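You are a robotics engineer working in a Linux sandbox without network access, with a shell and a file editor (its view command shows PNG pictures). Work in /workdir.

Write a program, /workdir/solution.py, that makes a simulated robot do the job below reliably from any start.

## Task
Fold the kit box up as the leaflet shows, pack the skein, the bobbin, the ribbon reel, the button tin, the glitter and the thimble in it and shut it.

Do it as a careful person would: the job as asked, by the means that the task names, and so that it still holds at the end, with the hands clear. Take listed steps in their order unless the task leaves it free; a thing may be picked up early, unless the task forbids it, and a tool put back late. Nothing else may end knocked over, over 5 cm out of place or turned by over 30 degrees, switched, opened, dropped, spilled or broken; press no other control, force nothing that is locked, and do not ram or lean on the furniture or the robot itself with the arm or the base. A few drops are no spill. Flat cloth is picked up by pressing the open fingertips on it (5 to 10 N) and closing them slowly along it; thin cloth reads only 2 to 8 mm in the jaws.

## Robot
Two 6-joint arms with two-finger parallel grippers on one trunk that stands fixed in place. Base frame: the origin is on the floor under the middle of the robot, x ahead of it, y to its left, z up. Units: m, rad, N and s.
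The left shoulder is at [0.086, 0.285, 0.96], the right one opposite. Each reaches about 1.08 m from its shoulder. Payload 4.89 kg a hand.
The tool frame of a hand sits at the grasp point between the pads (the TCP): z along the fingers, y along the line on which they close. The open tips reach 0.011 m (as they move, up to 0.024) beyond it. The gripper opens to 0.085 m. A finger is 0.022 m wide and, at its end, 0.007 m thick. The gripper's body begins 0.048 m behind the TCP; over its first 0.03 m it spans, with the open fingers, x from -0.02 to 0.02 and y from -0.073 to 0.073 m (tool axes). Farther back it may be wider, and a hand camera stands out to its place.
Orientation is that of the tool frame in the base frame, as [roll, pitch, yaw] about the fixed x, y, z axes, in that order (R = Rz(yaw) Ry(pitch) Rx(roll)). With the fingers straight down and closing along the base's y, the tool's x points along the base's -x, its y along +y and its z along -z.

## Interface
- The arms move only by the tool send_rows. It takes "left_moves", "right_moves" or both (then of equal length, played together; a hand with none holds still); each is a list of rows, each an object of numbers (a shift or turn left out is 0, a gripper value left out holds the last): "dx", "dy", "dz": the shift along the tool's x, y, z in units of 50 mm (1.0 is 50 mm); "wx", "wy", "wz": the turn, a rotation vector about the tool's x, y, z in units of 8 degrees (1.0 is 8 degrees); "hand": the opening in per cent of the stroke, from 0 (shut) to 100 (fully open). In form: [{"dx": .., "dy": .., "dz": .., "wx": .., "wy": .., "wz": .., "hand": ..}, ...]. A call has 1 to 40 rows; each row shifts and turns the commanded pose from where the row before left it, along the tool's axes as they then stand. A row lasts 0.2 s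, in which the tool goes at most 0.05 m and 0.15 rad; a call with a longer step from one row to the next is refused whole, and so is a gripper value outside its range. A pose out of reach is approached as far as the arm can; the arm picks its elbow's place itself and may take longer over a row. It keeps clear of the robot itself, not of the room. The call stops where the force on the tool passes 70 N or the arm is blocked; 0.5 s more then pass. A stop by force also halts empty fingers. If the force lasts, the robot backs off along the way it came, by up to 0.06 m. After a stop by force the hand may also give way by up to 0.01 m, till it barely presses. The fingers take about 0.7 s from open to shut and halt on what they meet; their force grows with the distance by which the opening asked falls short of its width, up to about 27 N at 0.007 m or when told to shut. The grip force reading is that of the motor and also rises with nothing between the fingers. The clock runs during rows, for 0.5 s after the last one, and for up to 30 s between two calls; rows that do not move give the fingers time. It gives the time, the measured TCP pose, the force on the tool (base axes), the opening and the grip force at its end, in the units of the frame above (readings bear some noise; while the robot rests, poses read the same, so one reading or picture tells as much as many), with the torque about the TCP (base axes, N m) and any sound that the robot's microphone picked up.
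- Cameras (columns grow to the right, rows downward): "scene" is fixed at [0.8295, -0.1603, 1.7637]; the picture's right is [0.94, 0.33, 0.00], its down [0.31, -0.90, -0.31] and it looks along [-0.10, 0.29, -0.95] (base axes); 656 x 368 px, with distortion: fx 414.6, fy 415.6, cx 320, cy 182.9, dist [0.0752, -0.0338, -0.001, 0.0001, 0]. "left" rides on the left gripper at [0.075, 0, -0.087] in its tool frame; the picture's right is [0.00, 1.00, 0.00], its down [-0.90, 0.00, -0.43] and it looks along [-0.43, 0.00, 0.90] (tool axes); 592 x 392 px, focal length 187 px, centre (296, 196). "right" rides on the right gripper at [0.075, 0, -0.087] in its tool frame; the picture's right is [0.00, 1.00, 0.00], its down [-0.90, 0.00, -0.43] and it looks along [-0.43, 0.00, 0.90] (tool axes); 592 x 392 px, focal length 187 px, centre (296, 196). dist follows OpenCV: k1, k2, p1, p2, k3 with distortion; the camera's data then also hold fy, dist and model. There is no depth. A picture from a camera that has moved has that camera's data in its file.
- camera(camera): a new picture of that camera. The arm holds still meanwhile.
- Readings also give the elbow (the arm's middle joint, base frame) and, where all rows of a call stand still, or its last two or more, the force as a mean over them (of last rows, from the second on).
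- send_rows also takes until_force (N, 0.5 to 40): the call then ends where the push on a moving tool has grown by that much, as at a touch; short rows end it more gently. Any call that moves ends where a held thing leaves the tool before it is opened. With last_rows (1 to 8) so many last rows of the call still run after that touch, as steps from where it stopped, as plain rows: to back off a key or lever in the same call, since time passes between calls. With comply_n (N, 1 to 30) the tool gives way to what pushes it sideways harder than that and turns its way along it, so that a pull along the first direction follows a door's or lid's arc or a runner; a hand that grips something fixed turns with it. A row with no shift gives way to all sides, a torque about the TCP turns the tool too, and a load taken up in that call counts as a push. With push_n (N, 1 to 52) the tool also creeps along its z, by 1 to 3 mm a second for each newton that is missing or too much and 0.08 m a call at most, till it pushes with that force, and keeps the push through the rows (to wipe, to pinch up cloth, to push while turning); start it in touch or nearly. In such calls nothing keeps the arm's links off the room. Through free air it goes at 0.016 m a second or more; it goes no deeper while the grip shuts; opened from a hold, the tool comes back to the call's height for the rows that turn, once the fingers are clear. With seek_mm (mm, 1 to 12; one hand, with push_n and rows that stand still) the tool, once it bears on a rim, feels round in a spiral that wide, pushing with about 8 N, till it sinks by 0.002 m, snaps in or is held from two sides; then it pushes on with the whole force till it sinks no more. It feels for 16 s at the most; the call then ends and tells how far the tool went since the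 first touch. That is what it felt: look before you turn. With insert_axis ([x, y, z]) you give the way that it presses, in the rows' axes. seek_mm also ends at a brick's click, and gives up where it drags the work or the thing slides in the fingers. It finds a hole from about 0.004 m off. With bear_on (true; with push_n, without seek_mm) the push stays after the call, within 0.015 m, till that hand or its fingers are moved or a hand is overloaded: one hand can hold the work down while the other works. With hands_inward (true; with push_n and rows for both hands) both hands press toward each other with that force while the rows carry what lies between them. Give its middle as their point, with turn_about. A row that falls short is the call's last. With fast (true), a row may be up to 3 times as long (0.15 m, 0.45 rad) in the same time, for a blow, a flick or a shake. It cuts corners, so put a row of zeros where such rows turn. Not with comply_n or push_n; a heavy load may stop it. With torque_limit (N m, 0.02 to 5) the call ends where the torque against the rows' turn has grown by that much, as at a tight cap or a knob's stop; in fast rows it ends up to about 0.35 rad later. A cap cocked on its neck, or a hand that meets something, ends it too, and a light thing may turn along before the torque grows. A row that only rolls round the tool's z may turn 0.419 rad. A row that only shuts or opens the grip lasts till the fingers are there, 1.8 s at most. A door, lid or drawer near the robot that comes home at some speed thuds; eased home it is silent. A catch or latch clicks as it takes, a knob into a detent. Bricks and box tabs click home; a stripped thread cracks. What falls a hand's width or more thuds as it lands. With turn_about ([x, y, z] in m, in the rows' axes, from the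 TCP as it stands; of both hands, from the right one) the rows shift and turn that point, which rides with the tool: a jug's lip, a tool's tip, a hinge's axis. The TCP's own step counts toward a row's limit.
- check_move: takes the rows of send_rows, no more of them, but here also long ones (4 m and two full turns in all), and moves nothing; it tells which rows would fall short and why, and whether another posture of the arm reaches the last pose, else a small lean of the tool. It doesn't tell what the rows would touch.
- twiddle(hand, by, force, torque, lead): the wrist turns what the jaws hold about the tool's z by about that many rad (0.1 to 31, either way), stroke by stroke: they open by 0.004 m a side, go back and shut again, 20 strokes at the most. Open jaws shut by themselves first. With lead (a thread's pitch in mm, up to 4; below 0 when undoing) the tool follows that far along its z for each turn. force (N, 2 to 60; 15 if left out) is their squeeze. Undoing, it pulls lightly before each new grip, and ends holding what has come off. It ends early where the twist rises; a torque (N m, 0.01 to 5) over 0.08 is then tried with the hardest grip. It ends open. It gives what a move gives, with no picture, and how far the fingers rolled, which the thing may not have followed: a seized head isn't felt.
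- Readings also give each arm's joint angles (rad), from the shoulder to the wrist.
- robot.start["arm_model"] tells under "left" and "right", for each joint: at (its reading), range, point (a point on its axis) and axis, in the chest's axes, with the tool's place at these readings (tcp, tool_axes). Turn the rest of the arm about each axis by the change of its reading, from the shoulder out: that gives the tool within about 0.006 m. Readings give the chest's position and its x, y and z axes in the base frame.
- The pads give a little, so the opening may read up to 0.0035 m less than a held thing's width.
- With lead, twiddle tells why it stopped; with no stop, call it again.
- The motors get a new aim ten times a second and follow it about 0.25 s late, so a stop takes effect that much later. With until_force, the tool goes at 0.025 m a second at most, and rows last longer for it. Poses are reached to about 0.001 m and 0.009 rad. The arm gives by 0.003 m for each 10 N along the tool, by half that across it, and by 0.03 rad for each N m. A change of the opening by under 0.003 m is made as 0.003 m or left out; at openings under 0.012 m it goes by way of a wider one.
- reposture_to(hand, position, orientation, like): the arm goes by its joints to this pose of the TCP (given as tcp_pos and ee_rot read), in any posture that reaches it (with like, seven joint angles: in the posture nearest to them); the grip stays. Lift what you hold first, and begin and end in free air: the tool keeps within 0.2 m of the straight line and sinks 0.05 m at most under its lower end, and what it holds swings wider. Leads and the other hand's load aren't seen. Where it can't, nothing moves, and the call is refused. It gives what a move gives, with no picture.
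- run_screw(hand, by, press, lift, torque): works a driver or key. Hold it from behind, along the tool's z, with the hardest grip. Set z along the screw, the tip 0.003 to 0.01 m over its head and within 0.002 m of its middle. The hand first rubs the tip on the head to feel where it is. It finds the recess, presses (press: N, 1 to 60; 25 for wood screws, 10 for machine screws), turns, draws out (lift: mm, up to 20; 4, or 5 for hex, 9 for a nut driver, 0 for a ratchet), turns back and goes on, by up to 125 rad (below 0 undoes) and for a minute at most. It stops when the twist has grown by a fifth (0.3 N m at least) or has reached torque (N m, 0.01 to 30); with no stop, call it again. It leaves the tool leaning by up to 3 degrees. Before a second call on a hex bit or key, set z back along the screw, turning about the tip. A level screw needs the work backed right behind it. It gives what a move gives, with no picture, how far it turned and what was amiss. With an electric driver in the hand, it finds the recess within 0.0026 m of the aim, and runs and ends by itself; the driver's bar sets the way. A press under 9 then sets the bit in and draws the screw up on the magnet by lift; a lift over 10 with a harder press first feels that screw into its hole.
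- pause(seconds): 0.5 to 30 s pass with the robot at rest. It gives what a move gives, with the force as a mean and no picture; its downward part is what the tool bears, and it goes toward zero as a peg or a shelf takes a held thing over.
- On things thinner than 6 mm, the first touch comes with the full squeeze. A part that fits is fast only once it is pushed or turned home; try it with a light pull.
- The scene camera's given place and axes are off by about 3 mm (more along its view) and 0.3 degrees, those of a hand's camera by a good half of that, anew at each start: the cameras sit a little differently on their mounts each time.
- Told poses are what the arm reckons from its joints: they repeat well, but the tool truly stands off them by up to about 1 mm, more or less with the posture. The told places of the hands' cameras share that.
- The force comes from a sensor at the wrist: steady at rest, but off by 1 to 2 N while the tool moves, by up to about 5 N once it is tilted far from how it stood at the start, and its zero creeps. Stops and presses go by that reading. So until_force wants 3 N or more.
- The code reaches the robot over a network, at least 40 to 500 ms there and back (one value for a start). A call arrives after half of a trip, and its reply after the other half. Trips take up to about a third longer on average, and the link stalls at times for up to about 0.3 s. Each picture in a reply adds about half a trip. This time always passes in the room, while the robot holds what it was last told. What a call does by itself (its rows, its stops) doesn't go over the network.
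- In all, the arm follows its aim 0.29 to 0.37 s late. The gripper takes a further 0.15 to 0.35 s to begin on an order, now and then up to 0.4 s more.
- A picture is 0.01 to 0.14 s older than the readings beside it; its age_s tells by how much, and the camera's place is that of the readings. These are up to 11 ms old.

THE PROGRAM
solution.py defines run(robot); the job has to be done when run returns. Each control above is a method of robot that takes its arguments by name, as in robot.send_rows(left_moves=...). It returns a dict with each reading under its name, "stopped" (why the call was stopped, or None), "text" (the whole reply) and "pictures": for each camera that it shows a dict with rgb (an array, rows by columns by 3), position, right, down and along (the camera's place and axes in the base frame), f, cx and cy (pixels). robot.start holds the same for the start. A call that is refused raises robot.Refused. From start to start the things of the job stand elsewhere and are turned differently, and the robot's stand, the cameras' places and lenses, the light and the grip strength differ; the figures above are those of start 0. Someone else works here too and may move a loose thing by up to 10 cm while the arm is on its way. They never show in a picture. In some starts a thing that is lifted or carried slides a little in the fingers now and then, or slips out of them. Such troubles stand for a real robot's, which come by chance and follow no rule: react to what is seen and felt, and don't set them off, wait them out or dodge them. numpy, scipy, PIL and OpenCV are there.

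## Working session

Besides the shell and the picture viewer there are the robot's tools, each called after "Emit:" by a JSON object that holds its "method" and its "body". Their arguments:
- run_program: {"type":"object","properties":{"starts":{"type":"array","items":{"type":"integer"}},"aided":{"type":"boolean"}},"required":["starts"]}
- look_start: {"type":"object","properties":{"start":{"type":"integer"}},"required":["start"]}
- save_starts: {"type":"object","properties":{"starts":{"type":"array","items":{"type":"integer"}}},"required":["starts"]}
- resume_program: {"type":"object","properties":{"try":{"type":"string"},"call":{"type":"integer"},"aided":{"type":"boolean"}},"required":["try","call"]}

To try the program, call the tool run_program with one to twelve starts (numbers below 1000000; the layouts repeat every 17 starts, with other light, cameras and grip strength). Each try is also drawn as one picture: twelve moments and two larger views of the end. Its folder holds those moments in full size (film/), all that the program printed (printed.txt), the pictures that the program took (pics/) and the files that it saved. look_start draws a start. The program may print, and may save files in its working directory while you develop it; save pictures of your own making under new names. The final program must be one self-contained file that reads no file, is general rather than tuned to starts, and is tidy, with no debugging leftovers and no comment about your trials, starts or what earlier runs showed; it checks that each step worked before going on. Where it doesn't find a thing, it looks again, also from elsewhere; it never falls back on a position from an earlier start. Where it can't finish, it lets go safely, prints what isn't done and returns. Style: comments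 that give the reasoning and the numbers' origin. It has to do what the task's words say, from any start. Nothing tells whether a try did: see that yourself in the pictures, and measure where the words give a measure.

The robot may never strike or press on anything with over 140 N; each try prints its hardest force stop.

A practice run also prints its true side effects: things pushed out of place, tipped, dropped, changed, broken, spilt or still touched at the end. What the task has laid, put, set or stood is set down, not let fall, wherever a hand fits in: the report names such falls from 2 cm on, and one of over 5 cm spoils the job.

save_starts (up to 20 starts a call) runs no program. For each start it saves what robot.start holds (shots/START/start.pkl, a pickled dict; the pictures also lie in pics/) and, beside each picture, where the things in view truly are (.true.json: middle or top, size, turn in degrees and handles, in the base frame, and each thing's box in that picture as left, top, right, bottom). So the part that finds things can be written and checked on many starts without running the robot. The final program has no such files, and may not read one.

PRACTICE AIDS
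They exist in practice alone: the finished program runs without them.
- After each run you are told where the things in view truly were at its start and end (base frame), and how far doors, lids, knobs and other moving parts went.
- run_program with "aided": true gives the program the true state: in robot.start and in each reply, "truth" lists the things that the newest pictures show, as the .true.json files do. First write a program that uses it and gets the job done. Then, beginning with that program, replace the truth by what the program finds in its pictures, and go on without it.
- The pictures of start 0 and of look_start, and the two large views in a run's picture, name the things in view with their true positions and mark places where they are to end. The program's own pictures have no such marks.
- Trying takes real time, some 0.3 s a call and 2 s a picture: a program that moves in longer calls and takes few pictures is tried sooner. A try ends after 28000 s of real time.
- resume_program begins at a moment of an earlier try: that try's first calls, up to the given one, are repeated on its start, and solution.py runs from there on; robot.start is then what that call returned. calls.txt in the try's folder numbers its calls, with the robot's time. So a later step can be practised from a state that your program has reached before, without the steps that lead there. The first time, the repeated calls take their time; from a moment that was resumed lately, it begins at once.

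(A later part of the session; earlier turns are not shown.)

```bash
cd /workdir && cat src/e_see.py src/i_look.py
```

```text
# ---------------------------------------------------------------------------------------------
# Pictures
# ---------------------------------------------------------------------------------------------

class Picture:
    """One picture, without lens distortion and colour cast, and what the arms hide of it."""

    def __init__(self, shot, camera, arms, mounts):
        self.camera, self.mounts = camera, mounts
        self.focal = vec(shot['f'], shot.get('fy', shot['f']))
        self.centre = vec(shot['cx'], shot['cy']) - 0.5     # pixels are counted at their middles
        axes = np.column_stack([shot['right'], shot['down'], shot['along']])
        self.told = frame(1000 * vec(*shot['position']), Rotation.from_matrix(axes).as_matrix())
        rgb = np.asarray(shot['rgb'], np.float32)
        clear = np.ones(rgb.shape[:2], np.float32)
        if shot.get('dist') is not None:
            lens = np.array([[self.focal[0], 0, self.centre[0]], [0, self.focal[1], self.centre[1]],
                             [0, 0, 1]])
            rgb, clear = (cv2.undistort(image, lens, vec(*shot['dist'])) for image in (rgb, clear))
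        self.clear = ((clear > 0.99) & ~self.hidden_by(arms, clear.shape)).astype(np.float32)
        # Table, walls and leaflet are all nearly white, and fill most of the bright part.
        pixels = rgb[::4, ::4].reshape(-1, 3)
        pale = pixels[(pixels.min(1) > 0.6 * pixels.max(1)) & (pixels.max(1) < 250)]
        pale = pale[pale.sum(1) >= np.median(pale.sum(1))] if len(pale) > 50 else np.ones((1, 3))
        white = np.median(pale, axis=0)
        self.rgb = (rgb * white.mean() / white).astype(np.float32)
        # The card's red: above 0.4 in light and shade alike, and under 0.2 for all around it.
        red, green, _ = cv2.split(cv2.GaussianBlur(self.rgb, (0, 0), 0.6))
        self.excess = red - green
        self.redness = self.excess / (red + green + 20)

    @property
    def pose(self):
        """The camera's pose, corrected by what is known of how it sits on its mount."""
        shift, twist = np.split(self.mounts[self.camera], 2)
        return self.told @ frame(shift, Rotation.from_rotvec(twist, degrees=True).as_matrix())

    def hidden_by(self, arms, shape):
        columns, rows = np.meshgrid(np.arange(1.5, shape[1], 4), np.arange(1.5, shape[0], 4))
        rays = self.rays(np.stack([columns, rows], -1)).astype(np.float32)
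        hidden = np.zeros(rows.shape, np.float32)
        for spheres in arms:
            for centre, radius in zip(spheres[0] - self.pose[:3, 3], RADII):
                if norm(centre) > radius + 15:      # nearer ones are the camera's own housing
                    hidden[rays @ centre > math.sqrt(centre @ centre - radius ** 2)] = 1
        return cv2.resize(hidden, shape[::-1]) > 0.1

    def rays(self, pixels):
        flat = (pixels - self.centre) / self.focal
        rays = np.concatenate([flat, np.ones_like(flat[..., :1])], -1) @ self.pose[:3, :3].T
        return rays / norm(rays)[..., None]

    def project(self, points):
        """Pixels of points; those behind the camera land far outside the picture."""
        local = carry(invert(self.pose), points)
        pixels = local[..., :2] / np.maximum(local[..., 2:], 1) * self.focal + self.centre
        return np.where(local[..., 2:] > 1, pixels.clip(-9999, 9999), -9999)

    def on_level(self, pixels, height):
        """The points at a height that these pixels show."""
        rays, eye = self.rays(pixels), self.pose[:3, 3]
        return eye + rays * ((height - eye[2]) / np.minimum(rays[..., 2], -1e-3))[..., None]


def sample(image, pixels):
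    """Values of an image at (rows, columns, 2) pixels; zero outside it."""
    return cv2.remap(image, pixels.astype(np.float32), None, cv2.INTER_LINEAR)


def grid(pose, xs, ys):
    """Points (rows along y, columns along x) in the x-y plane of a pose."""
    x, y = np.meshgrid(xs, ys)
    return carry(pose, np.stack([x, y, 0 * x], -1))


# ---------------------------------------------------------------------------------------------
# Finding the box
# ---------------------------------------------------------------------------------------------

def edge_points(outline):
    """Points 4 apart on an outline, away from its corners, the outward normal at each, and whether
    the card is cut there rather than creased."""
    points, normals = [], []
    sense = np.sign(cv2.contourArea(outline.astype(np.float32), oriented=True))
    for a, b in zip(outline, np.roll(outline, -1, axis=0)):
        length = norm(b - a)
        if length > 12:
            along = (b - a) / length
            for distance in span(4, length - 4, 4):
                points.append(a + distance * along)
                normals.append(sense * vec(along[1], -along[0]))
    points, normals = np.array(points), np.array(normals)
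    return points, normals, panel_at(points + normals) == 0


def panel_map():
    """The flat blank at 2 pixels a mm, each panel filled with its number (from 1)."""
    image = np.zeros((600, 1100), np.uint8)
    for number, (_, _, _, outline) in enumerate(PANELS.values(), 1):
        corners = np.round(16 * (2 * (outline - MAP_CORNER) - 0.5)).astype(np.int32)
        cv2.fillPoly(image, [corners], number, shift=4)
    return image


def panel_at(points):
    cell = (2 * (points - MAP_CORNER)).clip(0, (1099, 599)).astype(int)
    return PANEL_MAP[cell[..., 1], cell[..., 0]]


MAP_CORNER = vec(-350, -150)
PANEL_MAP = panel_map()
EDGES = {name: edge_points(panel[3]) for name, panel in PANELS.items()}
POSE = ('x', 'y', 'z', 'yaw')


def lineage(name):
    return [name] + lineage(PANELS[name][0]) if name else []


def cast(frames, eye, rays):
    """What rays from `eye` meet of the box: the number of the panel whose face they meet (0 for
    none, -1 for a cut edge of the card), and how far away."""
    met, depth = np.zeros(len(rays), int), np.full(len(rays), np.inf)
    for number, pose in enumerate(frames.values(), 1):
        start, along = carry(invert(pose), eye), rays @ pose[:3, :3]
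        heights = vec(CARD, CARD / 2, 0) if start[2] > CARD / 2 else vec(0, CARD / 2, CARD)
        far = (heights[:, None] - start[2]) / np.where(along[:, 2] == 0, 1e-9, along[:, 2])
        inside = (panel_at(start[:2] + far[..., None] * along[:, :2]) == number) & (far > 0)
        far = np.where(inside, far, np.inf).min(0)
        nearer = far < depth
        met[nearer], depth[nearer] = np.where(inside[0], number, -1)[nearer], far[nearer]
    return met, depth


def visible_edges(box, picture, names):
    """The points on these panels' edges that a picture should show: their panels, places, pixels
    and outward normals in the picture, and which are lines.  Against the table an edge is a step
    from red to not red; against card, a cut edge is a brown line and a crease does not show."""
    frames, eye = box.panel_frames(), picture.pose[:3, 3]
    order, labels, places = list(PANELS), [], []
    for name in names:
        points, normals, cut = EDGES[name]
        face = CARD if carry(invert(frames[name]), eye)[2] > CARD / 2 else 0
        trio = np.stack([points, points + normals, points + normals[:, ::-1] * (1, -1)])
        for part, height in ((trio, face), (trio[:, cut], CARD / 2)):
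            places.append(carry(frames[name], np.insert(part, 2, height, axis=2)))
            labels += [(order.index(name) + 1, height != face)] * part.shape[1]
    (numbers, lines), places = np.array(labels).T, np.hstack(places)
    pixels, outward, along = picture.project(places)
    normals = (along - pixels)[:, ::-1] * (1, -1)
    # A normal is a pixel long; close by it is 1.1 mm long, as the model is no better than that.
    ahead = carry(invert(picture.pose), places[0])[:, 2].clip(40)
    length = np.maximum(1, 1.1 * picture.focal[0] / ahead) / np.maximum(norm(normals), 1e-9)
    normals *= np.copysign(length, dot(normals, outward - pixels))[:, None]
    offsets = np.where(lines[:, None], (-4, -0.4, 0.4, 4), (-3, -1, 0.7, 5))
    probes = pixels[:, None] + offsets[..., None] * normals[:, None]
    keep = sample(picture.clear, probes).min(1) > 0.9
    rays = picture.rays(probes[keep]).reshape(-1, 3)
    met, depth = (values.reshape(-1, 4).T for values in cast(frames, eye, rays))
    step = (met[:2] == numbers[keep]).all(0) & (met[2] <= 0) & (met[3] == 0)
    in_front = depth[1] > norm(places[0, keep] - eye) - 8
    line = (met[[0, 3]] > 0).all(0) & (met[1:3] < 0).all(0) & in_front
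    keep[keep] = np.where(lines[keep], line, step)
    return numbers[keep], places[0, keep], pixels[keep], normals[keep], lines[keep]


def edge_misses(picture, pixels, normals, lines, search):
    """How far along each normal the nearest such step or line lies; NaN if not within `search`
    pixels.  A step is placed by red minus green, which blur does not shift."""
    if not len(pixels):
        return np.zeros(0)
    offsets = np.arange(-search - 4, search + 4.1, 0.5)
    probes = pixels[:, None] + offsets[:, None] * normals[:, None]
    excess, redness, clear = (sample(image, probes)
                              for image in (picture.excess, picture.redness, picture.clear))

    def at(values, offset):
        return values[:, 8 + round(2 * offset):values.shape[1] - 8 + round(2 * offset)]

    def strength(shift):
        fall = sum(at(excess, shift - by) - at(excess, shift + by) for by in (0.5, 1))
        dip = sum(at(redness, shift + by) - at(redness, shift + by / 6) for by in (-3, 3))
        return np.where(lines[:, None], dip, fall)

    before, peak, after = map(strength, (-0.5, 0, 0.5))
    inside = np.maximum(at(redness, -2.5), at(redness, -2))
    outside = np.minimum(at(redness, 1), at(redness, 2.5))
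    step = (inside > 0.25) & (outside < 0.7 * inside) & (peak > 0.3 * at(excess, -2))
    line = at(redness, 0) < np.minimum(at(redness, -4), at(redness, 4)) - 0.04
    found = ((peak >= before) & (peak > after) & np.where(lines[:, None], line, step)
             & (at(clear, 2.5) > 0.5))
    misses = offsets[8:-8] + 0.25 * (after - before) / np.maximum(2 * peak - before - after, 1e-6)
    nearest, rows = np.where(found, np.abs(misses), np.inf).argmin(1), np.arange(len(pixels))
    return np.where(found[rows, nearest], misses[rows, nearest], np.nan)


def edge_tally(box, pictures, names):
    """How many edge points of these panels the pictures bear out, and how many they should."""
    misses = np.concatenate([edge_misses(picture, *visible_edges(box, picture, names)[2:], 2)
                             for picture in pictures])
    return np.nansum(np.exp(-(misses / 1.5) ** 2)), len(misses)


def fit_box(box, pictures, doubt, names=PANELS, searches=(8, 4, 2, 2), mounts=None):
    """Move and bend a copy of `box` till the edges of the named panels lie on those seen.

    `doubt` holds the standard error of each part of the pose and each angle that may change;
    `mounts`, that of a camera's six mount errors if they are to be found as well.  Returns the
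    box and the standard errors that are left.
    """
    box, keys = copy.deepcopy(box), list(doubt)
    cameras = sorted({picture.camera for picture in pictures}) if mounts is not None else []
    prior = 1 / np.concatenate([list(doubt.values()), *[mounts] * len(cameras)]) ** 2
    total, radian = np.zeros(len(prior)), math.radians(1)
    for search in searches:
        frames, slopes, misses = box.panel_frames(), [], []
        for picture in pictures:
            numbers, places, pixels, normals, lines = visible_edges(box, picture, names)
            miss = edge_misses(picture, pixels, normals, lines, search)
            # `pull` is the change of the miss for a shift of the point, first in the camera's axes.
            local = carry(invert(picture.pose), places)
            pull = normals / dot(normals, normals)[:, None] * picture.focal / local[:, 2:]
            pull = np.column_stack([pull, -dot(pull, local[:, :2]) / local[:, 2]])
            by_mount = -np.hstack([pull, radian * np.cross(local, pull)])
            pull = pull @ picture.pose[:3, :3].T
            slope = dict(zip(POSE, [*pull.T, radian * np.cross(places - box.origin, pull)[:, 2]]))
            for name in set(keys) & set(PANELS):
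                _, crease, out, _ = PANELS[name]
                axis = frames[name][:3, :3] @ vec(out[1], -out[0], 0)
                moves = np.array([False] + [name in lineage(other) for other in PANELS])[numbers]
                lever = places - carry(frames[name], crease)
                slope[name] = moves * radian * (np.cross(lever, pull) @ axis)
            slopes.append(np.column_stack([slope[key] for key in keys] + [
                by_mount * (camera == picture.camera) for camera in cameras]))
            misses.append(miss)
        slopes, misses = np.vstack(slopes), np.concatenate(misses)
        slopes, misses = slopes[np.isfinite(misses)], misses[np.isfinite(misses)]
        # Least squares that lets go of wrong matches step by step.  Neighbouring points err
        # alike, so each one counts as if it were good to 1.5 pixels only.
        change = np.zeros(len(prior))
        for width in np.geomspace(search, 0.7, 8):
            weights = (1 + ((misses - slopes @ change) / width) ** 2) ** -2 / 1.5 ** 2
            information = slopes.T * weights @ slopes + np.diag(prior)
            change = np.linalg.solve(information, slopes.T @ (weights * misses) - prior * total)
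        total += change
        for key, amount in zip(keys, change):
            if key in PANELS:
                box.angle[key] += amount
            elif key == 'yaw':
                box.yaw += amount
            else:
                box.origin[POSE.index(key)] += amount
        for camera, amount in zip(cameras, change[len(keys):].reshape(-1, 6)):
            pictures[0].mounts[camera] += amount
    return box, dict(zip(keys, np.sqrt(np.diag(np.linalg.inv(information)))))


def red_map(pictures, points):
    """Seen from above: 1 where these points show red, -1 where they do not, 0 where unseen."""
    votes = seen = 0
    for picture in pictures:
        pixels = picture.project(points)
        clear = sample(picture.clear, pixels)
        votes = votes + clear * np.clip((sample(picture.redness, pixels) - 0.25) / 0.1, -1, 1)
        seen = seen + clear
    return (votes / np.maximum(seen, 1)).astype(np.float32)


def search_box(box, pictures, yaws, middle, far):
    """The box where its outline from above best covers red and is ringed by not red, among these
    yaws and within `far` of `middle`."""
    cell, half = 4, 95      # the blank reaches 355 from the floor's middle, and the ring 20 more
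    offsets = np.arange(-far // cell - half, far // cell + half + 1) * cell
    seen = red_map(pictures, grid(frame(vec(*middle[:2], box.origin[2])), offsets, offsets))
    best = (-np.inf, None)
    for yaw in yaws:
        trial = box.bent({})
        trial.origin, trial.yaw = vec(0, 0, 0), yaw
        shape = np.zeros((2 * half + 1,) * 2, np.float32)
        for corners in trial.corners().values():
            cv2.fillPoly(shape, [np.round(8 * (corners[:, :2] / cell + half)).astype(np.int32)], 1,
                         shift=3)
        scores = cv2.matchTemplate(seen, 2 * shape - cv2.dilate(shape, np.ones((11, 11))),
                                   cv2.TM_CCORR)
        _, score, _, (column, row) = cv2.minMaxLoc(scores)
        if score > best[0]:
            trial.origin = vec(*middle[:2] + offsets[[column + half, row + half]], box.origin[2])
            best = score, trial
    return best[1]


def swing_lid(box, pictures):
    """The box whose outline best covers the red in these pictures, with its lid swung anywhere
    from open to shut.  A shut lid has hardly any edges of its own to be found by."""
    reds = [cv2.resize(picture.clear * np.clip((picture.redness - 0.25) / 0.1, -1, 1), None,
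                       fx=0.5, fy=0.5, interpolation=cv2.INTER_AREA) for picture in pictures]

    def trial(x, y, yaw, wall, both):
        wall = np.clip(wall, 20, 92)
        lid = np.clip(both - wall, 0, min(100, 181 - wall))
        flap = np.interp(wall + lid, (155, 170), (70, 88))
        angles = {'back wall': wall, 'lid': lid, 'flap': flap}
        return Box(box.origin + (x, y, 0), box.yaw + yaw).bent({**box.angle, **angles})

    def cover(values):
        total, panels = 0, trial(*values).corners().values()
        for picture, red in zip(pictures, reds):
            shape = np.zeros(red.shape, np.uint8)
            for corners in panels:
                eighths = np.round(4 * picture.project(corners) - 2).astype(np.int32)
                cv2.fillPoly(shape, [eighths], 1, shift=3)
            total += cv2.mean(red, shape)[0] * cv2.countNonZero(shape)
        return total

    def climb(values):
        ways = np.vstack([np.diag(way * vec(2, 2, 0.7, 2, 1)) for way in (1, -1)])
        for size in (8, 4, 2, 1):
            while cover(better := max(values + size * ways, key=cover)) > cover(values):
                values = better
        return values

    # From shut, ajar, sprung back and wide open.
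    starts = [vec(0, 0, 0, wall, both) for wall, both in ((88, 180), (85, 150), (50, 98), (32, 33))]
    return trial(*max(map(climb, starts), key=cover))


def locate(box, pictures, changed=()):
    """Fit a box that may have slid a little, and whose `changed` panels may stand at any angle.
    Returns it and its standard error, in which an angle's degrees count a third; that is infinite
    if the pictures bear out less than about half of the edges."""
    riders = {key: [] for key in (None, *changed)}
    for name in PANELS:
        riders[next((key for key in lineage(name) if key in changed), None)].append(name)
    pose = dict(x=10, y=10, yaw=4)
    box = fit_box(box, pictures, pose, riders[None], (10, 5, 3))[0]
    for name in changed:
        def merit(trial):
            borne, expected = edge_tally(trial, pictures, riders[name])
            return borne - 0.3 * expected - abs(trial.angle[name] - box.angle[name]) / 100

        angles = span(-60 if 'ear' in name else 0, 93 if 'wall' in name else 135, 3)
        # The front wall's three creases are mostly bent alike, and spring back alike.
        for alike in [riders[name], ['inner wall'], [name]] if name == 'front wall' else [[name]]:
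            box = max((box.bent(dict.fromkeys(alike, angle)) for angle in angles), key=merit)
            if box.angle[name] > 80:
                break
    fast = LOCKED if box.angle['inner wall'] > 80 and 'front wall' not in changed else ()
    doubt = {name: 6 if name in changed else 2.5 for name in PANELS
             if name in changed or box.angle[name] and name not in fast}
    box, left = fit_box(box, pictures, {**pose, **doubt}, searches=(3, 2, 2))
    tallies = [edge_tally(box, pictures, names) for names in [PANELS, *map(riders.get, changed)]]
    error = max(left['x'], left['y'], 3 * left['yaw'], *(left[name] / 3 for name in changed))
    return box, error if all(borne > max(0.45 * due, 5) for borne, due in tallies) else np.inf


def relocate(box, pictures, changed=()):
    """The same for a box that may have been pushed far.  A right fit nearly always bears out two
    thirds of the edges; one that does not may be off along the box's own long edges."""
    def tally(fit):
        return vec(*edge_tally(fit[0], pictures, PANELS))

    fit = locate(box, pictures, changed)
    if fit[1] < 3 and tally(fit) @ (1, -0.68) > 0:
        return fit
    found = search_box(box, pictures, box.yaw + span(-60, 60, 3), box.origin, 160)
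    return max(fit, locate(found, pictures, changed), key=lambda fit: tally(fit) @ (1, -0.3))


# ---------------------------------------------------------------------------------------------
# Looking
# ---------------------------------------------------------------------------------------------

def survey(job):
    """Find the blank, the table and the leaflet, and learn how the cameras sit on their mounts."""
    hands, room = job.hands, job.room
    pictures = job.pictures_in(hands.reply)
    hands.move({side: [shifted(pose, UP * max(5, room.top + 330 - pose[2, 3]))]
                for side, pose in hands.pose.items()}, step=45)
    box = search_box(Box((0, 0, room.top), 0), pictures, range(-180, 180, 4), vec(600, 100), 560)
    room.box = box = fit_box(box, pictures, dict(x=20, y=20, z=20, yaw=5), mounts=MOUNT_DOUBT)[0]
    room.table = find_table(pictures, box)      # for now, as its near edge may be hidden
    for camera in (0, 90, -90, 180):
        room.leaflet = find_leaflet(pictures, box)
        if room.leaflet is not None:
            break
        pictures += job.view(carry(box.frame, (0, 100, 0)), 430, cameras=[box.yaw + camera])
    else:
        raise Trouble('the leaflet was not found, so the arms cannot keep clear of it')
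    # Two pictures with the camera on opposite sides tell its mount's error from the blank's place.
    for side, camera in ((LEFT, -90), (LEFT, 90), (RIGHT, 90), (RIGHT, -90)):
        pictures += job.view(carry(box.frame, (-30, 0, 0)), 260, [side],
                             box.yaw + camera + vec(0, -25, 25))
    pictures += job.view(carry(box.frame, (-330, 0, 0)), 300,
                         cameras=box.yaw + vec(60, 90, 120, -60, -90, -120))
    room.box = fit_box(box, pictures, dict(x=5, y=5, z=5, yaw=1), mounts=MOUNT_DOUBT)[0]
    room.top = job.box.origin[2] = feel_top(job)
    for mount in job.mounts.values():
        mount[:] = 0
    room.box = fit_box(job.box, pictures, dict(x=5, y=5, yaw=1), mounts=MOUNT_DOUBT)[0]
    borne, expected = edge_tally(job.box, pictures, PANELS)
    if borne < 0.5 * expected:
        raise Trouble('the flat blank was not found')
    room.table, room.leaflet[2, 3] = find_table(pictures, job.box), room.top
    return pictures


def feel_top(job):
    """The table's height, from a touch on the blank."""
    def touch(job, side, camera):
        job.hands.travel({side: (job.box.pose(vec(-30, 0, 90), tool(camera)), 0)})
        job.hands.nudge(side, -82 * UP, step=20, touch='card')
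        job.hands.press(side, -UP, 10, 18)

    way = job.plan(touch, [(0, (side, camera)) for side in OTHER for camera in range(0, 360, 90)],
                   job.parking)
    if way is None:
        raise NoWay('the blank is out of reach')
    job.begin(way)
    touch(job, *way.arguments)
    side = way.arguments[0]
    height = carry(job.hands.measured(side), TIP)[2] - CARD
    job.hands.nudge(side, 90 * UP)
    return height


def look(job, changed=(), pictures=None):
    """Find the box anew, and the angles of the `changed` panels: first from where the hands are,
    then from right above with the camera on one side after the other."""
    pictures = pictures or [job.picture(side) for side in OTHER]
    target = np.mean([job.box.corners()[name].mean(0) for name in ('floor', *changed)], axis=0)
    for attempt in range(5):
        box, error = relocate(job.box, pictures, changed)
        if error < 1:
            job.place_box(box)
            return
        if attempt == 1:
            pictures.append(job.picture('scene'))
        cameras = job.box.yaw + 135 * attempt + vec(-45, 0, 45) if attempt else range(0, 360, 45)
        pictures += job.view(target, 260 + 30 * attempt, cameras=cameras)
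    # A panel that shows too little of itself is put where it fits best, if all else fits.
    box, error = locate(box, pictures)
    if error >= 1:
        raise Trouble('the box was not seen well enough')
    job.place_box(box)


def look_at_lid(job):
    """Find how the lid stands: roughly, so that the hands can keep clear of it, and then from both
    sides and from behind, where a gap under it shows."""
    pictures = [job.picture(camera) for camera in job.mounts]
    job.place_box(swing_lid(job.box, pictures))
    for camera in (90, -90, 180):
        pictures += job.view(job.box.origin + WALL * UP, 270,
                             cameras=job.box.yaw + camera + vec(0, -25, 25))
    job.place_box(swing_lid(job.box, pictures))
    look(job, pictures=pictures)


def glance(job, cameras=OTHER):
    """Correct the box's place from where the hands are, if it is seen well from there.  Returns
    whether it is now known; for that, a poor view will do if it shows the box unmoved."""
    if not job.hands.live:
        return True
    box, error = relocate(job.box, [job.picture(camera) for camera in cameras])
    if error < 1:
        job.place_box(box)
    return error < 3 and max(apart(box.frame, job.box.frame)) < 3


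def find(job, name):
    """Find a thing anew: from above its place, with the camera on several sides, and at last from
    all over the table.  In good views it has a likeness of 0.5 to 0.9, while other things, edges
    and shadows seldom get to 0.4."""
    room, pictures, last = job.room, [], job.room.things[name]
    spots = grid(room.table, span(120, 780, 220), span(110, 550, 220)).reshape(-1, 3)
    spots = [last.middle()] * 3 + sorted(spots, key=lambda spot: norm(spot - last.middle()))
    for attempt, spot in enumerate(spots):
        cameras = 135 * attempt + vec(-45, 0, 45) if attempt else range(0, 360, 45)
        pictures = pictures[-2:] + job.view(spot, 250, cameras=cameras, slant=0.3)
        # Coarse views add up, but one with glare on the thing must not spoil a clear one.
        match = max((match_near(room, last, some) for some in (pictures, pictures[-1:])),
                    key=lambda match: match.likeness)
        if match.likeness < 0.5:
            # It may have been moved by 100, or have slipped from the fingers and tipped over.
            # What looks like it elsewhere has to do so in two more views, unlike a shadow.
            other = match_far(room, name, pictures, spot, 150)
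            if other.likeness > max(match.likeness, 0.3):
                pictures = job.views(other.thing.middle(), 240)
                match = max(match_near(room, other.thing, pictures),
                            match_far(room, name, pictures, other.thing.middle(), 50),
                            key=lambda match: match.likeness)
                likeness = match.likeness * min(match.views / 1.5, 1)
                # White is faint in the hand's shadow, so the first sight counts if both agree.
                if (match.thing.tip == other.thing.tip
                        and apart(match.thing.frame, other.thing.frame)[0] < 4):
                    likeness = max(likeness, (likeness + other.likeness) / 2)
                match = match._replace(likeness=likeness)
        if match.likeness > 0.42:
            room.things[name] = match.thing
            return
    raise Trouble(f'the {name} was not found')


def find_all(job, pictures):
    """Find the six things.  The blank takes up the near half of the table, and has been seen."""
    room = job.room
    for spot in grid(room.table, (560, 780), (110, 300)).reshape(-1, 3):
        pictures += job.view(spot, 300)
    middle = carry(room.table, (*TABLE_SIZE / 2, 0))
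    for name in SIZES:
        match = match_far(room, name, pictures, middle, 550, tipped=False)
        room.things[name] = match.thing
        if match.likeness < 0.5:
            find(job, name)


def check_things(job, pictures, wanted=()):
    """See that the `wanted` things are where they are taken to be.  Find them anew if not, and so
    any other thing whose place these pictures show to be bare."""
    for name, thing in list(job.room.things.items()):
        match = match_near(job.room, thing, pictures)
        if name not in wanted:
            gone = match.views > 0.9 and match.likeness < 0.15
        elif match.likeness > 0.5:
            gone, job.room.things[name] = False, match.thing
        else:
            # A thing loses its gloss in the hand's shadow, so in its place a faint likeness does.
            gone = match.likeness < 0.25 or apart(match.thing.frame, thing.frame)[0] > 4
        if gone:
            find(job, name)
```

```bash
cd /workdir && cat src/k_steps.py src/l_shut.py src/m_job.py
```

```text
# ---------------------------------------------------------------------------------------------
# The ways of doing each fold
# ---------------------------------------------------------------------------------------------

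def plan_bend(job, name):
    """The pin stands nearly in line with the push, or the blank would turn about it.  For the
    flap it stands well onto the lid, or the lid would rise instead."""
    _, crease, out, _ = PANELS[name]
    kind, along = name.split()[-1], np.cross(UP, out)
    depths = {'side': (126, 150, 100), 'wing': (109, 135, 87), 'flap': (96, 115, 130)}[kind]
    spots = [(abs(off) / 40 + i / 5, *(crease - depth * out + off * along)[:2])
             for i, depth in enumerate(depths) for off in (-25, 0, 25)]
    variants = [(abs(off) / 40 + abs(lean) / 3, (side, name, off, camera, lean))
                for side in OTHER for off in (0, -20, 20) for camera in (0, 180)
                for lean in (0, -8, 8)]
    shapes = [job.box.bent({name: angle}) for angle in (45, 90, 135, 165)]
    return job.plan(bend, variants, pins(job, spots), shapes)


def plan_ear(job, name):
    end, hand = np.sign(PANELS[name][1][:2])
    spots = [(abs(u + 30) / 100 + abs(v + 20) / 100, end * u, hand * v)
             for u in (-70, -30, 10) for v in (-50, -20, 10)]
    variants = [(abs(cos(camera)), (side, name, camera))
                for side in OTHER for camera in range(0, 360, 45)]
    shapes = [job.box.bent({name: angle}) for angle in (-40, 45, 90, 135, 165)]
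    return job.plan(bend_ear, variants, pins(job, spots), shapes)


def plan_two(job, first, second, stands, shapes):
    """A step that one hand begins while the other pins the box, and that both finish."""
    ways = [job.plan(second, [(0, (side, hand))]) for side in OTHER for hand in HANDED]
    way = job.plan(first, [(way.cost, way.arguments) for way in ways if way], stands, shapes)
    return way and way._replace(sequel=second)


def plan_front(job, name):
    spots = [(abs(u + 35) / 100, u, v) for u in (-35, -70, -120) for v in (-35, 0, 35)]
    shapes = [job.box.bent({'front wall': 90, 'wall top': 90})]
    rolled = job.box.angle['wall top'] + job.box.angle['inner wall']
    scripts = (raise_front, roll) if rolled < 65 else (catch_front, roll_again)
    return plan_two(job, *scripts, pins(job, spots), shapes)


def plan_back(job, name):
    spots = [(0, u, v) for u in (0, 30) for v in (-35, 0, 35)]
    variants = [(abs(slant - 40) / 20, (side, hand, camera, slant)) for side in OTHER
                for hand in HANDED for camera in (0, 180) for slant in (25, 40, 55)]
    shapes = [job.box.bent({'back wall': angle}) for angle in (45, 75, 95)]
    return job.plan(raise_back, variants, pins(job, spots), shapes)


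def plan_shut(job, name):
    # The pin bears on the middle of the front wall's top, as the floor is taken up by now.
    stands, away = [], 45 * UP + 45 * heading(job.box.yaw)
    for hand, toward, lean in itertools.product(HANDED, (75, 55, 30, 0), (30, 45)):
        axes = tool(hand * toward, hand * toward, lean)
        edge = vec(84, hand * 35, 54.5)
        stands.append(Stand(0, job.box.pose(edge, axes, TIP + PAD_X * U), 18, away))
    shapes = [job.box.bent(AJAR)]
    return plan_two(job, lower_lid, tuck, lambda side: stands, shapes)


def plan_drag(job, goal):
    variants = [(abs(along) / 60 + abs(lean) / 20, (side, goal, hand, along, camera, lean))
                for hand in HANDED if abs(job.box.angle[f'{HANDED[hand]} side'] - 90) < 25
                for side in OTHER for along in (-45, -25, 0, 25, 45) for camera in (0, 180)
                for lean in (0, -20, 20)]
    shapes = [job.box.moved(pose) for pose in between(job.box.frame, goal, 4)]
    return job.plan(drag, variants, job.parking, shapes)


# A fold: how it is planned, the angles that it leaves, and the least angle that will do for each
# panel that is looked at afterwards.
Fold = collections.namedtuple('Fold', 'plan angles least')


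def leaflet_folds():
    """The folds in the leaflet's order."""
    folds = {}
    for hand in (RIGHT, LEFT):
        # Bending a side far over presses its ears on the floor, which leaves them bent outward.
        side, ears = f'{hand} side', (f'{hand} front ear', f'{hand} back ear')
        folds[side] = Fold(plan_bend, {side: 90, **dict.fromkeys(ears, -40)},
                           {side: 82, **dict.fromkeys(ears, -90)})
    for ear in (f'{hand} {end} ear' for end in ('front', 'back') for hand in (RIGHT, LEFT)):
        folds[ear] = Fold(plan_ear, {ear: 90}, {ear: 80})
    folds['front wall'] = Fold(plan_front, dict.fromkeys(LOCKED, 89.5), {'front wall': 80})
    for wing in ('right wing', 'left wing'):
        folds[wing] = Fold(plan_bend, {wing: 90}, {wing: 84})
    folds['flap'] = Fold(plan_bend, {'flap': 70}, {'flap': 52})
    folds['back wall'] = Fold(plan_back, {'back wall': 32, 'lid': 1}, {'back wall': 18})
    folds['lid'] = Fold(plan_shut, {'back wall': 90, 'lid': 91, 'flap': 90}, {'back wall': 80})
    return folds


FOLDS = leaflet_folds()


# ---------------------------------------------------------------------------------------------
# Where the box is best worked on
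# ---------------------------------------------------------------------------------------------

# Runs of folds that are best done in one place, and the (x, y, yaw) where to begin the search for
# it: there the arms' model has most room for them.
STAGES = [(list(FOLDS)[:7], [(600, 100, 0)]),
          (list(FOLDS)[7:11], [(670, 100, 10), (660, 250, -35)]),
          (list(FOLDS)[11:], [(540, 150, 40), (640, 0, -30)])]


def forecast(job, pose, names):
    """The cost of these folds with the box at a pose; infinite if one cannot be done there."""
    trial, total = job.twin(), 0
    trial.place_box(job.box.moved(pose))
    states = {}
    for name in names:
        states[name], trial.room.box = trial.box, trial.box.bent(FOLDS[name].angles)
    # The late folds are the most demanding, so they are asked first.
    for name in reversed(names):
        trial.room.box = states[name]
        way = FOLDS[name].plan(trial, name)
        if way is None:
            return np.inf
        total += max(way.cost - 4, 0)     # up to 4 is what any fold may cost in a good place
    return total


def free_places(job):
    """Level frames to which the box can be slid without sweeping anything or leaving the table."""
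    box, room = job.box, job.room
    rim = np.vstack([carry(pose, np.insert(EDGES[name][0][::4], 2, 0, axis=1))
                     for name, pose in box.moved(np.eye(4)).panel_frames().items()
                     if name != 'wall top' and name != 'floor'])
    solids = room.fixed_solids() + [thing.solid() for thing in room.things.values()
                                    if not is_packed(job, thing)]
    # While the lid is flat, the pin needs the table under it and under the floor.  Later the box
    # has to stand on the table with room to spare, as the raised lid's weight hangs out behind.
    borne = ([(u, v, 0) for u in (-280, 65) for v in (-70, 70)] if box.angle['back wall'] < 15
             else [(u, v, 0) for u in (-100, 95) for v in (-100, 100)])

    def gaps(poses):
        points = rim @ poses[:, :3, :3].transpose(0, 2, 1) + poses[:, None, :3, 3]
        return np.array([solid.distance(points).min() for solid in solids])

    need = np.minimum(gaps(box.frame[None]) - 3, 15)
    within_reach = range(460, 760, 30), range(-200, 360, 25), range(-60, 61, 10)
    for x, y, yaw in itertools.product(*within_reach):
        pose = level(vec(x, y, room.top), yaw)
        far, angle = apart(box.frame, pose)
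        if far < 260 and room.inside(carry(pose, borne)).min() > 5:
            way = between(box.frame, pose, math.ceil((far + 6 * angle) / 20) + 1)
            yield pose, lambda way=way: (gaps(way[-1:]) > need).all() and (gaps(way) > need).all()


def best_move(job, names):
    """A planned drag to where these folds go well, or None if it is best to stay."""
    def scaled(x, y, yaw):
        return vec(x / 50, y / 90, yaw / 20)

    spots = next(spots for stage, spots in STAGES if names[-1] in stage)
    best = (forecast(job, job.box.frame, names) - 2, None)
    if best[0] <= 0:
        return None
    places = list(free_places(job))
    points = np.reshape([scaled(*pose[:2, 3], azimuth(pose[:3, 0])) for pose, _ in places], (-1, 3))
    rank = np.min([norm(points - scaled(*spot)) for spot in spots], axis=0)
    rank += 0.3 * norm(points - scaled(*job.box.origin[:2], job.box.yaw))
    budget = 40
    while budget > 0 and best[0] > 1 and rank.min(initial=np.inf) < np.inf:
        i = rank.argmin()
        rank[i], (pose, is_free) = np.inf, places[i]
        if is_free():
            cost = forecast(job, pose, names)
            way = plan_drag(job, pose) if cost < best[0] else None
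            best = (cost, way) if way else best
            # Try somewhere else next, and not for long once there is a place that will do.
            rank += 1.5 * np.exp(-norm(points - points[i]) ** 2)
            budget -= 1 if best[0] == np.inf else 4
    return best[1]


# ---------------------------------------------------------------------------------------------
# Shutting the lid
# ---------------------------------------------------------------------------------------------

LID_CREASE = vec(-HALF_U, 0, 53)    # once the back wall stands
AJAR = {'back wall': 88, 'lid': 48}  # as far as the lid goes while the other hand pins the box


def on_lid(job, hand, slope, off=vec(0, 0, 0)):
    """The pose of the shut hand that holds the lid down at a slope, near its free end.  It works
    left (`hand` 1) or right (-1) of the middle, and leans that way to make room for the other."""
    lean = min((90 - slope) * 0.45, 22)
    point = swung(LID_CREASE + hand * 50 * V, U, 140, slope, 1.5 + PAD_X * sin(lean))
    return job.box.pose(point + off, tool(hand * 90, hand * 90, lean), TIP + hand * 7 * V)


def lower_lid(job, side, hand):
    """Push the back wall up from behind, and the lid over."""
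    def at(point):
        return job.box.pose(point + hand * 50 * V, tool(hand * 90), TIP + hand * 7 * V)

    job.hands.travel({side: (at(vec(-310, 0, 220)), 0)})
    track = [at(vec(-310, 0, 75))]
    track += [at(swung(vec(-HALF_U, 0, CARD / 2), -U, 216, angle) - 22 * UP)
              for angle in span(30, 90, 6)]
    track += [on_lid(job, hand, slope) for slope in (84, 76, 66, 56, 48, 41)]
    job.hands.go(side, *track, step=20, touch='card', shapes=())
    job.box.angle.update(AJAR)


def tuck(job, side, hand):
    """Take the lid over with the other hand, fold the flap in behind the front wall and press the
    lid down, while the first hand stands behind the box."""
    hands, other, how = job.hands, OTHER[side], dict(touch='card', shapes=(), close=True)
    crease = LID_CREASE - hand * 25 * V

    def straddling(slope, lower, rise=0):
        # One open finger lies on the lid, 42 from its corner, and the other at `lower`.
        upper = swung(crease, U, LID - 42, slope, 1.5)
        u, _, z = lower - upper
        opening, slant = math.hypot(u, z), math.degrees(math.atan2(-z, u))
        return job.box.pose((upper + lower) / 2 + rise * UP, tool(-hand * 90, 0, slant),
                            reach(opening) * UP), opening

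    def on_flap(slope, angle, rise=0, depth=23):
        corner = swung(crease, U, LID, slope)
        return straddling(slope, swung(corner, U, depth, slope - angle, 1.5), rise)

    def behind(u, z):
        return job.box.pose(vec(u, crease[1], z), tool(180, 180, 15), reach(70) * UP), 70

    flap = job.box.angle['flap']
    hands.travel({side: (on_lid(job, hand, 41), 0), other: on_flap(28, flap, 75)},
                 touch='card', shapes=())
    hands.go(side, on_lid(job, hand, 35), on_lid(job, hand, 29), step=8, **how)
    job.box.angle['lid'] = 60
    glance(job)
    hands.go(other, on_flap(28, flap, 25), on_flap(28, flap, 10), on_flap(28, flap),
             on_flap(25, flap + 3), on_flap(22, flap + 7), **how)
    hands.go(side, on_lid(job, hand, 29, vec(-10, hand * 10, 25)),
             job.box.pose(vec(-60, hand * 80, 130), tool(hand * 135, hand * 120, 15)),
             behind(-125, 90), **how)
    hands.go(side, behind(-112, 38), behind(-97, 38), step=10, **how)
    hands.go(other, on_flap(20, 88), **how)
    # The flap's edge clears the front wall from 96 on, and it stays some 4 short of the finger.  It
    # is bent no farther than it has to be, as its spring holds the lid down; and it is lowered only
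    # once the slow fingers have got there.
    for bend in (107, 113, 119):
        hands.go(other, on_flap(18, bend), on_flap(18, bend), **how)
        if not hands.go(other, on_flap(15, bend), on_flap(12, bend), until_force=9, **how):
            break
    else:
        raise Trouble('the flap does not go in')
    hands.go(other, on_flap(9, 104, 0, 20), **how)
    hands.go(other, *[straddling(slope, vec(u, crease[1], z)) for slope, u, z
                      in ((6, 84, 60), (3, 90, 59), (0, 94, 58), (-1.5, 94, 57))], **how)
    hands.wait(5)
    held_up = hands.force(other)[2] > 6     # a lid that is home hardly bears on the fingers
    hands.nudge(other, 10 * UP, step=3, **how)
    hands.nudge(other, 60 * UP, **how)
    hands.go(side, behind(-122, 38), behind(-142, 100), step=10, **how)
    if held_up:
        raise Trouble('something holds it up')


# ---------------------------------------------------------------------------------------------
# The job
# ---------------------------------------------------------------------------------------------

def retreat(job, height=125):
    """Let go of the card, and draw both hands back along their fingers, which takes them apart."""
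    hands = job.hands
    for side in sorted(OTHER, key=lambda side: -hands.pose[side][2, 3]):
        try:
            if 1.5 < hands.width(side) < 12:
                hands.grip(side, 30)
            rise = job.room.top + height - carry(hands.pose[side], TIP)[2]
            back = -hands.pose[side][:3, 2]
            if rise > 0:
                first = shifted(hands.pose[side], min(rise, 70) * back / max(back[2], 0.7))
                hands.go(side, first, shifted(first, max(rise - 70, 0) * UP), step=15)
        except Trouble as trouble:
            print(f'Could not lift the {side} hand: {trouble}')


def prepare(job, plan, *wanted):
    """Plan a step and bring the hands to its start; again if anything proves to be elsewhere.  The
    step is about the `wanted` thing, or else about the box."""
    def places():
        return [job.box.frame, *(job.room.things[name].frame for name in SIZES)]

    for _ in range(5):
        way, planned = plan(), places()
        if way is None:
            raise NoWay('the arms have no way to do it')
        job.begin(way)
        pictures = [job.picture(side) for side in (way.arguments[:1] if wanted else OTHER)]
        if not wanted:
            look(job, pictures=pictures)
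        check_things(job, pictures, wanted)
        far, angles = np.transpose(list(map(apart, planned, places())))
        if far.max() < 6 and angles[0] < 2 and angles.max() < 7:
            way.stand.follow(job.box.frame @ invert(planned[0]))
            job.begin(way)
            return way
    raise Trouble('things do not stay put')


def play(job, way):
    """Do a planned fold, with the other hand pinning the box."""
    hands, stand, pinning = job.hands, way.stand, OTHER[way.arguments[0]]
    hands.go(pinning, shifted(stand.pose, 6 * UP))
    # Leaning fingers give as much again as the arm does.
    hands.nudge(pinning, -(6 + 1.25 * stand.force / hands.STIFFNESS) * UP, step=9)
    hands.press(pinning, -UP, stand.force, 8)
    way.script(job, *way.arguments)
    hands.go(pinning, shifted(stand.pose, 4 * UP), stand.above, step=20)
    if way.sequel:
        way.sequel(job, *way.arguments)


def fold(job, name):
    """Make a fold and see that it has taken; if not, again, harder and further."""
    plan, angles, least = FOLDS[name]
    for job.failures in range(5):
        try:
            if plan(job, name) is None:
                make_room(job, [name])
            play(job, prepare(job, lambda: plan(job, name)))
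            job.box.angle.update(angles)
        except Trouble as trouble:
            print(f'The {name} gave trouble: {trouble}')
            retreat(job)
        look(job, list(least))
        short = max(angle - job.box.angle[panel] for panel, angle in least.items())
        if short <= 0:
            job.failures = 0
            if name == 'front wall':
                job.box.angle.update(angles)    # it stands only when locked, and all is square then
            return
        print(f'The {name} is {short:.0f} degrees short')
    raise Trouble(f'the {name} could not be folded')


def make_room(job, names):
    """Slide the box to where these folds can be done, unless they can be done where it is."""
    way = best_move(job, names)
    if way is not None:
        goal = way.arguments[1]
        way = prepare(job, lambda: plan_drag(job, goal))
        drag(job, *way.arguments)
        look(job)


def recover(job):
    """After trouble with a thing: unless the hand still carries it, open and raise the hand."""
    if job.load is None:
        return
    hands, (side, thing, grasp) = job.hands, job.load
    hands.wait(1)
    under = hands.pose[side] @ invert(grasp)
    if hands.holds(side) and under[2, 3] > job.room.top + 8:
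        return
    hands.grip(side, max(hands.opening[side], thing.width + 8))
    job.load = None
    job.room.things[thing.name] = thing.moved(level(vec(*under[:2, 3], job.room.top),
                                                    azimuth(under[:3, 0])))
    hands.nudge(side, max(job.room.top + 75 - carry(hands.pose[side], TIP)[2], 1) * UP, step=15)


def pack(job, name):
    """Put a thing in the box, unless it is there, and see that it lies there."""
    for _ in range(10):
        if job.load is None and is_packed(job, job.room.things[name]):
            return
        try:
            if job.load is None:
                way = prepare(job, lambda: plan_pack(job, name), name)
                if way.script is slide:
                    slide(job, *way.arguments)
                    find(job, name)
                    continue
                take(job, *way.arguments[:3])
            # The box is loose too: it is looked at before the way to it, and from right over it.
            if not glance(job):
                look(job)
            way, planned = plan_pack(job, name), job.box.frame
            job.begin(way)
            side, goal = way.arguments
            bring(job, goal)
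            glance(job, [side])
            if max(apart(planned, job.box.frame)) > 8:
                raise Trouble('the box has been moved')
            put(job, goal)
        except Trouble as trouble:
            print(f'The {name} gave trouble: {trouble}')
            recover(job)
        if job.load is None:
            find(job, name)
    # If it cannot be got away from a wall, it is in the box all the same.
    if job.load or not is_packed(job, job.room.things[name], 20):
        raise Trouble(f'the {name} could not be packed')


def count_contents(job):
    """See all six in the box at once, and pack again what is not."""
    for _ in range(3):
        pictures = job.views(job.box.origin, 250)
        look(job, pictures=pictures)
        check_things(job, pictures, SIZES)
        strays = [name for name in SIZES if not is_packed(job, job.room.things[name], 20)]
        if not strays:
            return
        for name in strays:
            pack(job, name)
    raise Trouble('things do not stay in the box')


def shut(job):
    """Shut the lid, and see that it stays shut."""
    for _ in range(4):
        went_home = True
        try:
            make_room(job, ['lid'])
            play(job, prepare(job, lambda: plan_shut(job, 'lid')))
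        except Trouble as trouble:
            print(f'The lid gave trouble: {trouble}')
            went_home = False
        retreat(job, 250)       # over a lid that springs up again
        look_at_lid(job)
        gap = 180 - job.box.angle['back wall'] - job.box.angle['lid']
        if went_home and gap < 6 and job.box.angle['back wall'] > 80:
            return
        print(f'The lid stands {gap:.0f} degrees open')
        if gap > 60:
            count_contents(job)
            for name in SIZES:
                pack(job, name)     # something may be in its way
    raise Trouble('the lid could not be shut')


def let_go(job):
    """Set down what a hand holds, on a free place or else right there, and lift the hands."""
    try:
        way = job.load and plan_deliver(job, places_on_table)
        if way:
            job.begin(way)
            deliver(job, *way.arguments)
        elif job.load:
            side, thing, grasp = job.load
            height = (job.hands.pose[side] @ invert(grasp))[2, 3] - job.room.top
            job.hands.nudge(side, -height * UP, step=5, until_force=4)
            job.hands.grip(side, thing.width + 8)
    except Trouble as trouble:
        print(f'Could not set it down: {trouble}')
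    retreat(job, 200)


def steps():
    """The job in order: what each step is for, and its function and arguments."""
    yield 'find the blank and the six things', lambda job: find_all(job, survey(job)), ()
    # The blank can be slid only by a side that stands, and has to be done with before the lid.
    first, *walls = STAGES[0][0]
    for names in ([first], walls, STAGES[1][0]):
        if names != [first]:
            yield f'make room for the {names[0]}', make_room, [names]
        for name in names:
            yield f'fold the {name}', fold, [name]
    for name in SIZES:
        yield f'pack the {name}', pack, [name]
    yield 'count the contents', count_contents, ()
    yield 'shut the lid', shut, ()


def run(robot):
    job, to_do = Job(robot), list(steps())
    try:
        while to_do:
            _, step, arguments = to_do[0]
            step(job, *arguments)
            del to_do[0]
        print('The box is folded, packed and shut.')
    except Exception as trouble:    # whatever it is, the hands have to end clear
        print(f'Stopped: {trouble}.')
        print('Not done: ' + ', '.join(purpose for purpose, *_ in to_do) + '.')
        let_go(job)
```

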